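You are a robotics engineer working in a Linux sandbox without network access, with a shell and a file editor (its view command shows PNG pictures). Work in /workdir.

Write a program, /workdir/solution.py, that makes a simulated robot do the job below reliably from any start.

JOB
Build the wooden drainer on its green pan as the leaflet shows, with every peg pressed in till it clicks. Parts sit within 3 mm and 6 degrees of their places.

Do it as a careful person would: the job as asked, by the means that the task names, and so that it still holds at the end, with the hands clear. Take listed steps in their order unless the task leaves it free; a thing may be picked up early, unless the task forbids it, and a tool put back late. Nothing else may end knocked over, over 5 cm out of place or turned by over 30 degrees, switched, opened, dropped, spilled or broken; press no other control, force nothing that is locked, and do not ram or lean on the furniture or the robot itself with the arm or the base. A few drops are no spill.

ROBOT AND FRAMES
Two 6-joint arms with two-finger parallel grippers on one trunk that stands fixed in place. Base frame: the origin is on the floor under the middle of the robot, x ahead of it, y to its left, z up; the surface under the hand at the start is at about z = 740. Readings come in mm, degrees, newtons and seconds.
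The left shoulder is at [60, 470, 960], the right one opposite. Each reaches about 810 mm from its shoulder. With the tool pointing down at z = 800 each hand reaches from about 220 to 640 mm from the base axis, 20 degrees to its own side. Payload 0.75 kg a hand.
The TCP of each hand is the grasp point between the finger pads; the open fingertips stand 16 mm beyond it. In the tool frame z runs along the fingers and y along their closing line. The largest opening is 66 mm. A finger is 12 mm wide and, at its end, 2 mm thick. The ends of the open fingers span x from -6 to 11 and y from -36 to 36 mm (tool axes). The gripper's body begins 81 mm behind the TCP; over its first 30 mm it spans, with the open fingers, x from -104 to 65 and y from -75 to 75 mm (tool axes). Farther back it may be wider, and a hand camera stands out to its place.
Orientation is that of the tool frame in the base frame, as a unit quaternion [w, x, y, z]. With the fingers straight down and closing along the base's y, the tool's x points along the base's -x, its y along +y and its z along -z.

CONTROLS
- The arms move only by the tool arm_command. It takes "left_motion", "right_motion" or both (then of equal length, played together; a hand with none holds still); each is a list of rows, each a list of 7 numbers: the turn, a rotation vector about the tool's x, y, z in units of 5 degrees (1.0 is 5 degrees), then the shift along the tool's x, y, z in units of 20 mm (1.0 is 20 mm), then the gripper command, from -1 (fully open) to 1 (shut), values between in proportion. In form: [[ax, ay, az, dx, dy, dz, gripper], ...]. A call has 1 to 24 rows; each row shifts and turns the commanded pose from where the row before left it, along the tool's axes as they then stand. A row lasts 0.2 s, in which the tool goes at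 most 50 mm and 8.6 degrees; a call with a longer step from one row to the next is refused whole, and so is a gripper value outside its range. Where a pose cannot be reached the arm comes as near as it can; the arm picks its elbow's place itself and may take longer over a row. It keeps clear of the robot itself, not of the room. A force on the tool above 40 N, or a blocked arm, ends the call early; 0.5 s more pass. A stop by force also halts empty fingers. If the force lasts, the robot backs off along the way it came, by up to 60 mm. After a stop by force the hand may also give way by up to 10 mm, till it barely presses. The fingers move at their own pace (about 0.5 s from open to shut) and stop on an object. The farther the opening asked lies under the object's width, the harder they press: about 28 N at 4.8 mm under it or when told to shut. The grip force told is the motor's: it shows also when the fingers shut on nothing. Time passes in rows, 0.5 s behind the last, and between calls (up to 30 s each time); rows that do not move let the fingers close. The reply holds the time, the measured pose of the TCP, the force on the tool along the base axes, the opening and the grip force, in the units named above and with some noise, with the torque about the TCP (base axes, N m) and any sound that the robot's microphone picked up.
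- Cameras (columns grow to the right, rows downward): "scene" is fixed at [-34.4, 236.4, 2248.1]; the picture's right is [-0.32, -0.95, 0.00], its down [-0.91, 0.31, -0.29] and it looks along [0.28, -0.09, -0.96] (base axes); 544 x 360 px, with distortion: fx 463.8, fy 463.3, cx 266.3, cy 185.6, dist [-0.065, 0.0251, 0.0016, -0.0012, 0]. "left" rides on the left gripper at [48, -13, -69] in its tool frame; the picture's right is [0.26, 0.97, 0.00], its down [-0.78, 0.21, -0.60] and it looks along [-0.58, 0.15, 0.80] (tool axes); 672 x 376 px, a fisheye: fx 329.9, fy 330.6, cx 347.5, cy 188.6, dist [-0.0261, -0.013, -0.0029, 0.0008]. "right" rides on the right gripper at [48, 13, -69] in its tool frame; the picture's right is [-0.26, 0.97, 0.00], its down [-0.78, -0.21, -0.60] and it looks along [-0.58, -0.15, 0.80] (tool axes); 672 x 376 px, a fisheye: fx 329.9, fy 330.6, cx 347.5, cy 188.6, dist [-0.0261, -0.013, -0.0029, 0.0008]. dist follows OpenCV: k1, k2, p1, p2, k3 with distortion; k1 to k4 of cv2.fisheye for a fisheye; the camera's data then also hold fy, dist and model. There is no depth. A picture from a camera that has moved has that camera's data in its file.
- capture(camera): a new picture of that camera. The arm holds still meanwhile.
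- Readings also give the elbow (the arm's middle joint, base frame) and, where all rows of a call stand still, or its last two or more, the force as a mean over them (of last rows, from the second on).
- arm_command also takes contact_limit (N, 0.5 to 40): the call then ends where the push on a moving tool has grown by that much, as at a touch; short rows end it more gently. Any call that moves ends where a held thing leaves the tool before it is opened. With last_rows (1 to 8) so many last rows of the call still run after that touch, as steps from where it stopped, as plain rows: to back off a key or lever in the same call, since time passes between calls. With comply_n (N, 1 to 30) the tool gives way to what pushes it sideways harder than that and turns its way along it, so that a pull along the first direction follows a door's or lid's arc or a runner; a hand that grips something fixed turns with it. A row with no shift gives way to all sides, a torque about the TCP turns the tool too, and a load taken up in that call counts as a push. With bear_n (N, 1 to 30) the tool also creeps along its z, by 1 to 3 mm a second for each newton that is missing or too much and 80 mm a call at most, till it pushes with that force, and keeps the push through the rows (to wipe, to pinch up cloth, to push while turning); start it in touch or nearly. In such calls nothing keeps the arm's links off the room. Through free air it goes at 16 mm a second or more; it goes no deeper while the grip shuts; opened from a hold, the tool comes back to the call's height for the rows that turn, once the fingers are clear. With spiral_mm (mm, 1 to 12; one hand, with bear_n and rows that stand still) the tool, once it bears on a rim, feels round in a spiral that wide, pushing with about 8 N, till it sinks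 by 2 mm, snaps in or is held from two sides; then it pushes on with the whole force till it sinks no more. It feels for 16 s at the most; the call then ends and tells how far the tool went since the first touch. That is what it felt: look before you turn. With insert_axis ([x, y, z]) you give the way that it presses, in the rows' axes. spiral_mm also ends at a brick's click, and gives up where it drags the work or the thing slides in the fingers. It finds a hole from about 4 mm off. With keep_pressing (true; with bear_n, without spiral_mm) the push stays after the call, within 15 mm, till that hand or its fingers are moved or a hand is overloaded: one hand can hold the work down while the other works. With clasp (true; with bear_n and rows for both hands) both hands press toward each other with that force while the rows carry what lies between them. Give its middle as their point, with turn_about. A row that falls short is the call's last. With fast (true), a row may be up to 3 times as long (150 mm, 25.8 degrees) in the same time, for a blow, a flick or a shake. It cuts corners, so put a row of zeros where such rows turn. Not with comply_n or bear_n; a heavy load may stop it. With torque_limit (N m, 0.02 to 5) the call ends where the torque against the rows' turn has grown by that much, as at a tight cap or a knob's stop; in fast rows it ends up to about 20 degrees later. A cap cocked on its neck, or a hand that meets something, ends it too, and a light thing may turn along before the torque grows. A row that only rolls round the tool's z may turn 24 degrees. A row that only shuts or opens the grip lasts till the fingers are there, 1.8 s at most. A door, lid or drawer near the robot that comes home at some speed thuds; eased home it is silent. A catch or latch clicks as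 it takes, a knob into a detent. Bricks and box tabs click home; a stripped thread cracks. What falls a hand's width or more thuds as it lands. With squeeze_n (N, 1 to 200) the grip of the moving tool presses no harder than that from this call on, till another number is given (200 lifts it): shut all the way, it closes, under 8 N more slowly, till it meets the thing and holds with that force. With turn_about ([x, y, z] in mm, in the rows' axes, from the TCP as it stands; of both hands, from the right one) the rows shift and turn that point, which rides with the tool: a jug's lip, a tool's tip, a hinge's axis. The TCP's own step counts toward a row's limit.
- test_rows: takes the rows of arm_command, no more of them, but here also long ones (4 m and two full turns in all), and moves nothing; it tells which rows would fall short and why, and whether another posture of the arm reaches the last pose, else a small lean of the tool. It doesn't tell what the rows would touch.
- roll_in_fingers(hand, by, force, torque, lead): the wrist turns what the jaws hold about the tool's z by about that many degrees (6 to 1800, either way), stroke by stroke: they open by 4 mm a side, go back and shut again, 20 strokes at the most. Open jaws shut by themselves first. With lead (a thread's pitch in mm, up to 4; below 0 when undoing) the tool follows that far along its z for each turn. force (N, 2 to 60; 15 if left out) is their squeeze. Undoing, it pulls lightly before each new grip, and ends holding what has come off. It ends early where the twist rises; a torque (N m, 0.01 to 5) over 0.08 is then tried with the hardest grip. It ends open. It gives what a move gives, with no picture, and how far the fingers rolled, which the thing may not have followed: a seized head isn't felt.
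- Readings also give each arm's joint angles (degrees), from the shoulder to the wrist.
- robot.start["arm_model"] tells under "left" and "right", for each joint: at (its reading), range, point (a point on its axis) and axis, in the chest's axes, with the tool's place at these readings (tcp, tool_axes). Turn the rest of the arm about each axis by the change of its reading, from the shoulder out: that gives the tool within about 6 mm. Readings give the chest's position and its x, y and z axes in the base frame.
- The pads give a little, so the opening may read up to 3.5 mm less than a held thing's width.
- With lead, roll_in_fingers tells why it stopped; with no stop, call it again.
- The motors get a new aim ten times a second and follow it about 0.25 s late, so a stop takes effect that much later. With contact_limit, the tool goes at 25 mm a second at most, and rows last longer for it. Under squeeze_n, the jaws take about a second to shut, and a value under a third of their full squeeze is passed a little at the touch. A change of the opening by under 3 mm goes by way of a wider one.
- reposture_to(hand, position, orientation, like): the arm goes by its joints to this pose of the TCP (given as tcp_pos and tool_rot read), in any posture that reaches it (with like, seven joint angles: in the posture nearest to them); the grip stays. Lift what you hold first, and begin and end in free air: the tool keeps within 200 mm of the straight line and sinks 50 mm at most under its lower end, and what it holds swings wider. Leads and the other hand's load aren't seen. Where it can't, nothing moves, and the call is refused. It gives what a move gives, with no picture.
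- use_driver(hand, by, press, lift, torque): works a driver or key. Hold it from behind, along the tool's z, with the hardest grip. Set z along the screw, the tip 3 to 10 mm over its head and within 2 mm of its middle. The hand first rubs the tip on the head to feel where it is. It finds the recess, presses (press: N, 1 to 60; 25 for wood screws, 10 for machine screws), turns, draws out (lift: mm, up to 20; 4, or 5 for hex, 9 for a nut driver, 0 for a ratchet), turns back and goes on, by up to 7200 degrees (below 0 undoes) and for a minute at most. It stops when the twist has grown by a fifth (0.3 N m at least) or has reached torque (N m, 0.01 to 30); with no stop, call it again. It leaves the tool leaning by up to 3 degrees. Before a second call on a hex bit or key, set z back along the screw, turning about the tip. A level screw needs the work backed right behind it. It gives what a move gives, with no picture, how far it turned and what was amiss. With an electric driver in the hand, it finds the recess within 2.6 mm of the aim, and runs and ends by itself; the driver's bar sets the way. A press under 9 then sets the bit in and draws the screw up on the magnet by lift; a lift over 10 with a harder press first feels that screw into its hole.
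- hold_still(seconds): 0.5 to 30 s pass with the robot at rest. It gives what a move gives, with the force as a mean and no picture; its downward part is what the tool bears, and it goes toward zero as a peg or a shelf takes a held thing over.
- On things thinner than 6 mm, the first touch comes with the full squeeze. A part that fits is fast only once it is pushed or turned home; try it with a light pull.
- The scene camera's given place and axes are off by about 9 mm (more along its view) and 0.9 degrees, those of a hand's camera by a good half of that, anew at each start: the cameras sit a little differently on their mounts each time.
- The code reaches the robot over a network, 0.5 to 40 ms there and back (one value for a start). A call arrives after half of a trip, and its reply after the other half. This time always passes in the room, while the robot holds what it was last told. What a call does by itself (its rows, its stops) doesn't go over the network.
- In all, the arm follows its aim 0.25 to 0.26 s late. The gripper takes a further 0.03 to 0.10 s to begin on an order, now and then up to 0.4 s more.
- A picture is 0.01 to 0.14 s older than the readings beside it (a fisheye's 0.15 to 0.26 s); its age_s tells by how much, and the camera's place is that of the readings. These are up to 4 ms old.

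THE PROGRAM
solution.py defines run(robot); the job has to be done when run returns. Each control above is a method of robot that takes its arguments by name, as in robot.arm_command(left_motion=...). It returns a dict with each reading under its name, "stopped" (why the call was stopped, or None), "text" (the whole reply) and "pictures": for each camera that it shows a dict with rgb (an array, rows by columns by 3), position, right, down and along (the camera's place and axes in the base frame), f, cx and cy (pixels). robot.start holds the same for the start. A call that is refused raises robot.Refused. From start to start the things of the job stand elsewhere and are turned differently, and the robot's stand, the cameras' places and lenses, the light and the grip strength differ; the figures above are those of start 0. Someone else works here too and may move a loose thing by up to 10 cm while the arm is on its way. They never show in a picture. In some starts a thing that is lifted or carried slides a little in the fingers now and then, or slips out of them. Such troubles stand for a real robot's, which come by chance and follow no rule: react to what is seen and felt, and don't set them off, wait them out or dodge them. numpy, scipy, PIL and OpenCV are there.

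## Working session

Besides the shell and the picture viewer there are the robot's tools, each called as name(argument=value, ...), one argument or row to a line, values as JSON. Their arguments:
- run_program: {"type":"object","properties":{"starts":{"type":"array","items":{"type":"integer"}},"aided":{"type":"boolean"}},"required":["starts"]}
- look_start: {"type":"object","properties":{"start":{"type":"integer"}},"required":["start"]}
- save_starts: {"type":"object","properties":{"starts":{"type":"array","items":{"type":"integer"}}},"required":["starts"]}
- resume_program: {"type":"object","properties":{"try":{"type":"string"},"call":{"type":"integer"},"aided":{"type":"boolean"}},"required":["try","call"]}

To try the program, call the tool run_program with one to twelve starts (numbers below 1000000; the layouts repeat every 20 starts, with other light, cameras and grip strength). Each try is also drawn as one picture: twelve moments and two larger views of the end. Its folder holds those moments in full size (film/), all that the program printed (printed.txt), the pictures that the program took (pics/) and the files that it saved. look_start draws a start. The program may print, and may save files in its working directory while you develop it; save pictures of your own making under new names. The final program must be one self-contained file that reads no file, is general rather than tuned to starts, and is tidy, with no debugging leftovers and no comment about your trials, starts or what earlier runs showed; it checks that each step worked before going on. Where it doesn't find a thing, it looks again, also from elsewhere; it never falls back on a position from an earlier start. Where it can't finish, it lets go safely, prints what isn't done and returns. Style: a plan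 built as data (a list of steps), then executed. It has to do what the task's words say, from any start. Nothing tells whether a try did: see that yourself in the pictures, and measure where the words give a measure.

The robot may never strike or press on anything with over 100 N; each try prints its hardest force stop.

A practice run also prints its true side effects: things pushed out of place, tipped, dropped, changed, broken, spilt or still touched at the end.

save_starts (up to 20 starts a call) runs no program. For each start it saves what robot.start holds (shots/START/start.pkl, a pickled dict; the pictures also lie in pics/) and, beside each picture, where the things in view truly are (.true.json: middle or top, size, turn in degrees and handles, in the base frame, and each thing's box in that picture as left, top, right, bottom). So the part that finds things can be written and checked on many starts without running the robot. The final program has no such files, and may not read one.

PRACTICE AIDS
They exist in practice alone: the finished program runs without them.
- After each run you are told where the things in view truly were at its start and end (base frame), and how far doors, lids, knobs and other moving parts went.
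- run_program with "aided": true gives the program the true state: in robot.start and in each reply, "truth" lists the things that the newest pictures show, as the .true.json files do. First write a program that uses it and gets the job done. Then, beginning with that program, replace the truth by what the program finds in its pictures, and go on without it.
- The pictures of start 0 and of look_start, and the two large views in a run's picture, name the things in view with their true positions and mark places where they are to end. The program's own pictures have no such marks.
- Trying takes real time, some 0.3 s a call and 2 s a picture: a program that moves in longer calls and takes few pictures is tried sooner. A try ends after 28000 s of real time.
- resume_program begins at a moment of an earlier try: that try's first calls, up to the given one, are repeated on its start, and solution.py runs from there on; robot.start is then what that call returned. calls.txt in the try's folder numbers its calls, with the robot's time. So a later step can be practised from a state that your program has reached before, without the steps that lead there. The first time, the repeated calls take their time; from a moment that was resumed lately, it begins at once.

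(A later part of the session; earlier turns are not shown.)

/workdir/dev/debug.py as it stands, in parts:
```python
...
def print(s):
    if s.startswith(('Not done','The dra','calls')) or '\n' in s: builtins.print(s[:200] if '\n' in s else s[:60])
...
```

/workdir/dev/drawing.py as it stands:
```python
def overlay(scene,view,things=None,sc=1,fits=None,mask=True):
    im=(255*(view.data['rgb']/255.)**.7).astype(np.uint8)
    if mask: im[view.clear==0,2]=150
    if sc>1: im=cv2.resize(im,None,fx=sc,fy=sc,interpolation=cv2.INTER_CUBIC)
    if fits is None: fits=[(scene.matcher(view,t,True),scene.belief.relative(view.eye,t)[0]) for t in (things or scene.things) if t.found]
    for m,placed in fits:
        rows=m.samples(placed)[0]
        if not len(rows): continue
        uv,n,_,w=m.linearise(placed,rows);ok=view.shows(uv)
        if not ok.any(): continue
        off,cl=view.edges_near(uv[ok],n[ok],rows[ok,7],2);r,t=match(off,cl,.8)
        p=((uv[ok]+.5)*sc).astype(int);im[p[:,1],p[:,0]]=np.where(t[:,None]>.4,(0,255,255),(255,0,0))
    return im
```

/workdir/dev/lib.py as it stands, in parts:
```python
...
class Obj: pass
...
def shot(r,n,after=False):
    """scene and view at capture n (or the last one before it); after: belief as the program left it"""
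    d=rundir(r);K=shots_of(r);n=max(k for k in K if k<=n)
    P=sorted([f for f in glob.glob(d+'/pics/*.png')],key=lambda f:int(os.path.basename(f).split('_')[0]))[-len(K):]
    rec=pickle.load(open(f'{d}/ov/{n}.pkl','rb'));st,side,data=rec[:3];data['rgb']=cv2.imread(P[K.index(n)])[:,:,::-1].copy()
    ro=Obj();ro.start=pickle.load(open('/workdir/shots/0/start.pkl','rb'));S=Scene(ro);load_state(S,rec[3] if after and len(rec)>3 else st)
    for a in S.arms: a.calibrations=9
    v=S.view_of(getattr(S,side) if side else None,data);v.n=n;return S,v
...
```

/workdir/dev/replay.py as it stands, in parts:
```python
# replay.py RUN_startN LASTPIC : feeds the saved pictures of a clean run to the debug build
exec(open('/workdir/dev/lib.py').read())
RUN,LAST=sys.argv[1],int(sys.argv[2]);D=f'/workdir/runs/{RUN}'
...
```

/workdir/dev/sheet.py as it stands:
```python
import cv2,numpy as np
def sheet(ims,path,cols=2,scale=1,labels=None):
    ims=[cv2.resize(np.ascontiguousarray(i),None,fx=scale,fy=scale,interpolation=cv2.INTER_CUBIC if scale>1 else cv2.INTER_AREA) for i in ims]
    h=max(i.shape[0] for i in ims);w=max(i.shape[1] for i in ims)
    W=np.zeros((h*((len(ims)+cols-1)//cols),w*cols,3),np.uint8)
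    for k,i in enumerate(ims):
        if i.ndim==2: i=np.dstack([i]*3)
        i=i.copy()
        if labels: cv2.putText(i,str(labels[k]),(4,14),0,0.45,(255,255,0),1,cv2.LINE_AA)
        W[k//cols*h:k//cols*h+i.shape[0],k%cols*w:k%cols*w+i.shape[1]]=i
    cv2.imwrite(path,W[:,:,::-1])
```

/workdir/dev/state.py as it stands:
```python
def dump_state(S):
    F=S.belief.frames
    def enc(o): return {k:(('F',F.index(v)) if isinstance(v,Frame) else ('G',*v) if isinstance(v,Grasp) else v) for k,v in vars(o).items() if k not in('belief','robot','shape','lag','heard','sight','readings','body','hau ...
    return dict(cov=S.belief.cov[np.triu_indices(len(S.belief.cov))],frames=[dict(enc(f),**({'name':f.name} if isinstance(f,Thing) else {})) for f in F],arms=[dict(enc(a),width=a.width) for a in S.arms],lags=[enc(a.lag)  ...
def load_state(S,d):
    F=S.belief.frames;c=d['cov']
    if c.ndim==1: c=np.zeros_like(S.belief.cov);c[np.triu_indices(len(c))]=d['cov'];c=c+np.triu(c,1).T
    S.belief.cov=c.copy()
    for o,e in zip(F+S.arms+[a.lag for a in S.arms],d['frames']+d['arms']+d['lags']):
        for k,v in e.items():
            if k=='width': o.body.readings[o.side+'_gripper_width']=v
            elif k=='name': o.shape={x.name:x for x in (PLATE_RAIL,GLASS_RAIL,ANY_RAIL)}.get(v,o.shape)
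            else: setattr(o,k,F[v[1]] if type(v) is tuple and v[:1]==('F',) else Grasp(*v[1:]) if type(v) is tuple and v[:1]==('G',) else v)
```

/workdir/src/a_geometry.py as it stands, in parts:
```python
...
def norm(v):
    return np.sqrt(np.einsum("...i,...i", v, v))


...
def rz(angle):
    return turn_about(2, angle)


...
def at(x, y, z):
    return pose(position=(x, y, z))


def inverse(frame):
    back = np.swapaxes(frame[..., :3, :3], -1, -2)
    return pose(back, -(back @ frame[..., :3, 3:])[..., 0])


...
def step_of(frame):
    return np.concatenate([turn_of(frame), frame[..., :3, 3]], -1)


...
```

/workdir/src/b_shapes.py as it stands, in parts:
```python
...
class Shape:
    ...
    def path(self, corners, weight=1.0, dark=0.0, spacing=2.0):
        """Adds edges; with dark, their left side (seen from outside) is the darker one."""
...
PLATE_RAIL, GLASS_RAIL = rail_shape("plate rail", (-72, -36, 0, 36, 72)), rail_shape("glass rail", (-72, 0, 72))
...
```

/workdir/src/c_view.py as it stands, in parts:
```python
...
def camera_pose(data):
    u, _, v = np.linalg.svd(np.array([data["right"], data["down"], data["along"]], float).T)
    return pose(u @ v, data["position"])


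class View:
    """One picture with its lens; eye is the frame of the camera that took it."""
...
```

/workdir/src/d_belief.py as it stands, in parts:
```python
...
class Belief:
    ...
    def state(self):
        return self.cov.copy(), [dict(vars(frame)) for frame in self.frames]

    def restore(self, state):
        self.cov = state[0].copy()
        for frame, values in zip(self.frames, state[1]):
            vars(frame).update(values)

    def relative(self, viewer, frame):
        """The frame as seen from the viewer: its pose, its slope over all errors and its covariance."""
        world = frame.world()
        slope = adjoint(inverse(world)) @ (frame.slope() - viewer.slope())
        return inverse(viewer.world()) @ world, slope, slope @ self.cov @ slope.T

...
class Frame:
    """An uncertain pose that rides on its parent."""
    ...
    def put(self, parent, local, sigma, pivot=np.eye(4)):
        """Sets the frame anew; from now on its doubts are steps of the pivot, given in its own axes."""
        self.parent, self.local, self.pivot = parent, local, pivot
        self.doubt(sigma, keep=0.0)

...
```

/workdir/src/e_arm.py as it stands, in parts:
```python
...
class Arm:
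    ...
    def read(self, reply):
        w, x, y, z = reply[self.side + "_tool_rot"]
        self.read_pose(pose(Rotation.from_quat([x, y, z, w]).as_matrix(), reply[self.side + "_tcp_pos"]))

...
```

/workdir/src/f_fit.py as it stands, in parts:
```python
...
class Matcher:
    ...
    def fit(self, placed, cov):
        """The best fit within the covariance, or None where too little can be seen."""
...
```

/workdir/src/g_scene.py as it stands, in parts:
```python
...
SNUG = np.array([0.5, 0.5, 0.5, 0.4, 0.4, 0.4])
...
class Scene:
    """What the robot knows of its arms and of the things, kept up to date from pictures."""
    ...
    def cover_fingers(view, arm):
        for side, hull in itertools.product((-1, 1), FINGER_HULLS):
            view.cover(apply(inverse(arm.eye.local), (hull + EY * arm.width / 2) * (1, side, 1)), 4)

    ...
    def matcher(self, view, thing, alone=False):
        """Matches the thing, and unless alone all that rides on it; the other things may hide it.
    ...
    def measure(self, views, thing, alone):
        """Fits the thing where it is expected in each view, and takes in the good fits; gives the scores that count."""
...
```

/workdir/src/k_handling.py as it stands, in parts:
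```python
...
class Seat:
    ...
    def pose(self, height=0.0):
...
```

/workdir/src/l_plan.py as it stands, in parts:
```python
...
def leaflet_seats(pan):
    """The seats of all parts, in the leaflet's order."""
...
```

View /workdir/view/a.png

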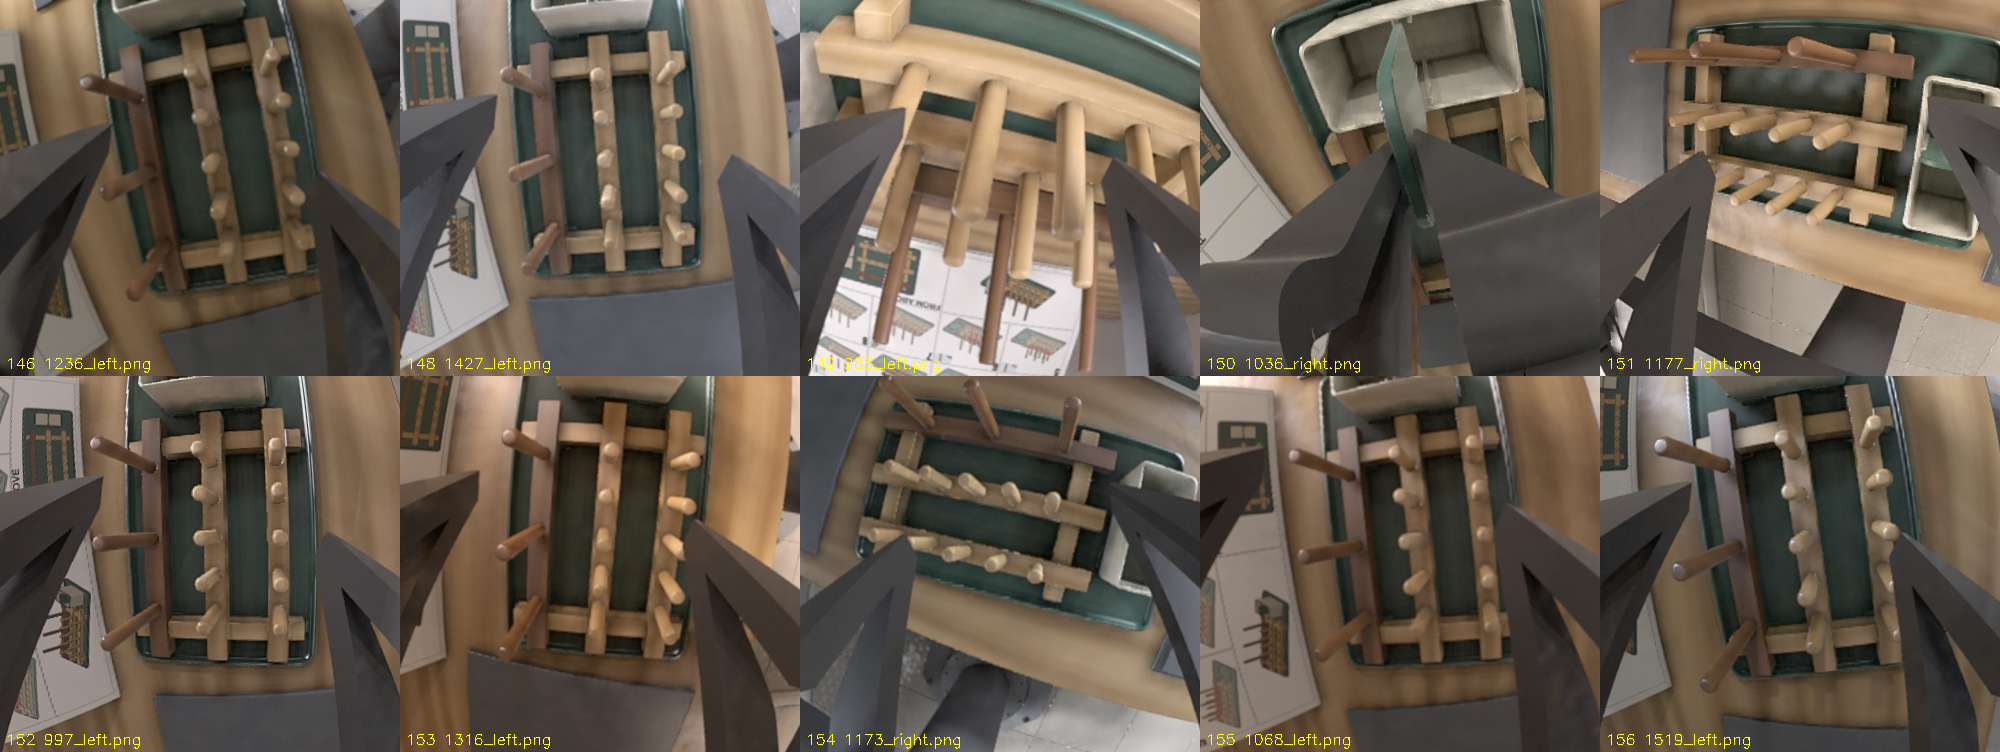

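```bash
cd /workdir && cat > dev/lean.py <<'E'
exec(open('/workdir/dev/lib.py').read())
PANS={146:(427,72,-98),148:(512,117,-93),149:(498,16,-91),150:(404,40,-93),151:(475,62,-89),152:(515,9,-96),153:(491,112,-88),154:(519,20,-84),155:(507,2,-92),156:(547,122,-88)}
num=lambda f:int(os.path.basename(f).split('_')[0])
def load(f):
    d={k:np.array(v) if isinstance(v,list) else v for k,v in json.load(open(f[:-3]+'json')).items()};d['rgb']=cv2.imread(f)[:,:,::-1].copy();return d
for k,(x,y,a) in PANS.items():
    ro=Obj();ro.start=pickle.load(open('/workdir/shots/0/start.pkl','rb'));S=Scene(ro)
    S.pan.put(None,pose(rz(a),(x,y,747)),SNUG/10);S.pan.found=True
    for t,sh in zip(S.rails,(GLASS_RAIL,PLATE_RAIL,PLATE_RAIL)): t.shape=sh
    seats=leaflet_seats(S.pan)
    for s in seats:
        s.thing=t=[t for t in S.things if t.shape is s.shape and not t.seated][0];t.put(s.parent.thing,s.local,SNUG);t.seated=t.found=True
        if s.shape.round: t.put(s.parent.thing,s.local,(2.5,2.5,.1,.3,.3,.3),at(0,0,7-s.shape.half[2]))
    V=[]
    for f in sorted(glob.glob(f'/workdir/runs/044_start{k}/pics/*t.png'),key=num)[-4:]:
        d=load(f);v=View(Frame(S.belief,None,camera_pose(d),(3,3,3,10,10,10)),d);arm=S.left if 'left' in f else S.right;S.cover_fingers(v,arm)
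        b=S.belief.state();sc=S.measure([v,v],S.pan,False)[0]
        if len(sc) and sc[-1]>.55: V.append(v)
        else: S.belief.restore(b)
    out=[]
    for s in seats:
        sc=S.measure(V,s.thing,True)[0]
        if s.shape.round: e=step_of(inverse(s.local)@s.thing.local);out.append((norm(e[:2]),norm(e[3:]),sc.max(initial=0)))
    o=np.array(out);print(k,len(V),'views; tall deg',o[:3,0].round(1),'mm',o[:3,1].round(1),'score',o[:3,2].round(2),'| short max deg %.1f mm %.1f min score %.2f'%(o[3:,0].max(),o[3:,1].max(),o[3:,2].min()))
E
python dev/lean.py
```

```text
146 4 views; tall deg [0.7 0.6 0.2] mm [0.7 0.5 0.2] score [0.83 0.78 0.82] | short max deg 1.4 mm 0.9 min score 0.77
148 4 views; tall deg [0.7 0.6 0.5] mm [0.7 0.6 0.5] score [0.76 0.76 0.76] | short max deg 1.7 mm 1.0 min score 0.81
149 4 views; tall deg [0.3 3.2 0.4] mm [0.3 3.2 0.4] score [0.8  0.65 0.76] | short max deg 0.8 mm 0.4 min score 0.76
150 4 views; tall deg [0.3 0.4 0.6] mm [0.3 0.4 0.5] score [0.81 0.82 0.84] | short max deg 0.8 mm 0.5 min score 0.82
151 4 views; tall deg [0.9 1.3 0.2] mm [0.8 1.1 0.2] score [0.82 0.83 0.85] | short max deg 1.1 mm 0.6 min score 0.68
152 4 views; tall deg [0.4 0.3 0.4] mm [0.4 0.3 0.5] score [0.81 0.84 0.81] | short max deg 0.9 mm 0.5 min score 0.81
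153 4 views; tall deg [0.4 0.2 0.3] mm [0.4 0.3 0.3] score [0.81 0.83 0.82] | short max deg 1.2 mm 0.6 min score 0.75
154 4 views; tall deg [0.5 0.3 0.3] mm [0.4 0.3 0.2] score [0.75 0.77 0.78] | short max deg 1.2 mm 0.7 min score 0.82
155 4 views; tall deg [0.9 0.8 0.8] mm [0.9 0.9 0.8] score [0.76 0.82 0.8 ] | short max deg 0.6 mm 0.3 min score 0.73
156 4 views; tall deg [0.7 0.7 0.6] mm [0.7 0.7 0.6] score [0.77 0.83 0.82] | short max deg 1.1 mm 0.6 min score 0.64
```

```bash
cd /workdir && python - <<'E'
s=open('dev/lean.py').read()
s=s.replace("for k,(x,y,a) in PANS.items():","for k,(x,y,a) in [(149,PANS[149])]:").replace("[-4:]","[-6:]")
s=s[:s.index("    out=[]")]+'''
    for s in seats[:5]: S.measure(V,s.thing,True)
    s=seats[6];b=S.belief.state();I=[]
    for v in V:
        placed,_,cov=S.belief.relative(v.eye,s.thing);m=S.matcher(v,s.thing,True)
        f0=m.fit(placed,np.diag((SNUG/2)**2));f1=m.fit(placed,cov)
        print('upright',f0 and (round(f0.score,2),round(f0.share,2)),'free',f1 and (round(f1.score,2),step_of(inverse(placed)@f1.placed).round(1)))
        I.append(overlay(S,v,[x.thing for x in seats[5:8]],mask=False))
    for i in range(len(V)):
        S.belief.restore(b);sc=S.measure(V[i:]+V[:i],s.thing,True)[0];e=step_of(inverse(s.local)@s.thing.local);print(i,sc.round(2),norm(e[:2]).round(1),norm(e[3:]).round(1))
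    sheet(I[-4:],'/workdir/view/a.png',2,1,list(range(4)))
'''
exec(s)
E
```

```text
upright (np.float64(0.81), np.float64(0.3)) free (np.float64(0.82), array([ 0.3,  0. ,  0. ,  0.1, -0.3,  0. ]))
upright (np.float64(0.8), np.float64(0.65)) free (np.float64(0.8), array([-0.4,  0.3,  0. ,  0.3,  0.4, -0. ]))
upright (np.float64(0.8), np.float64(0.43)) free (np.float64(0.81), array([ 0.1, -0.3, -0. , -0.3, -0.1,  0. ]))
upright (np.float64(0.79), np.float64(0.8)) free (np.float64(0.79), array([-0.2,  0.1, -0. ,  0.1,  0.3, -0. ]))
0 [0.64 0.47 0.56] 2.4 2.3
1 [0.64 0.47 0.56 0.48] 2.4 2.3
2 [0.81 0.79 0.81 0.8 ] 0.2 0.1
3 [0.79 0.81 0.8  0.8 ] 0.2 0.2
```

View /workdir/view/a.png

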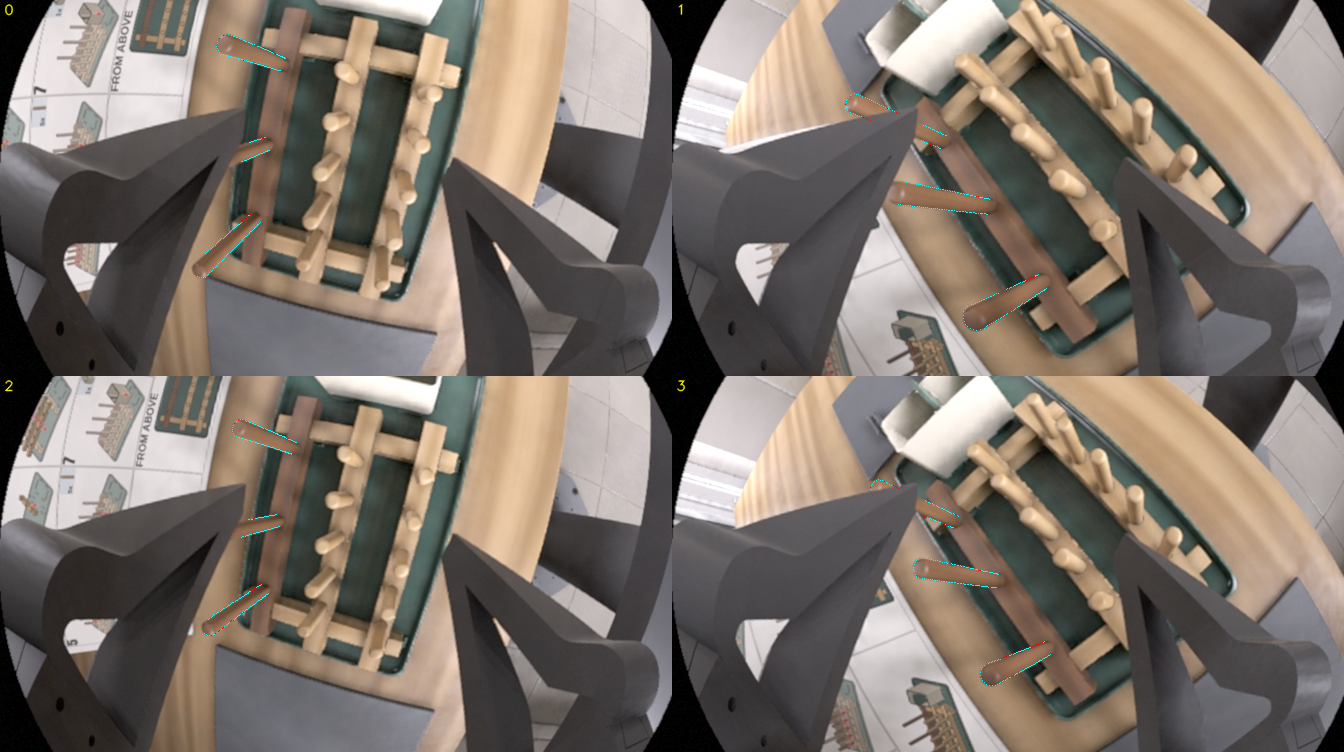

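```bash
cd /workdir && cmp solution.py runs/044_start156/solution.py && echo "solution.py is the version that was tried"
```

```text
solution.py is the version that was tried
```

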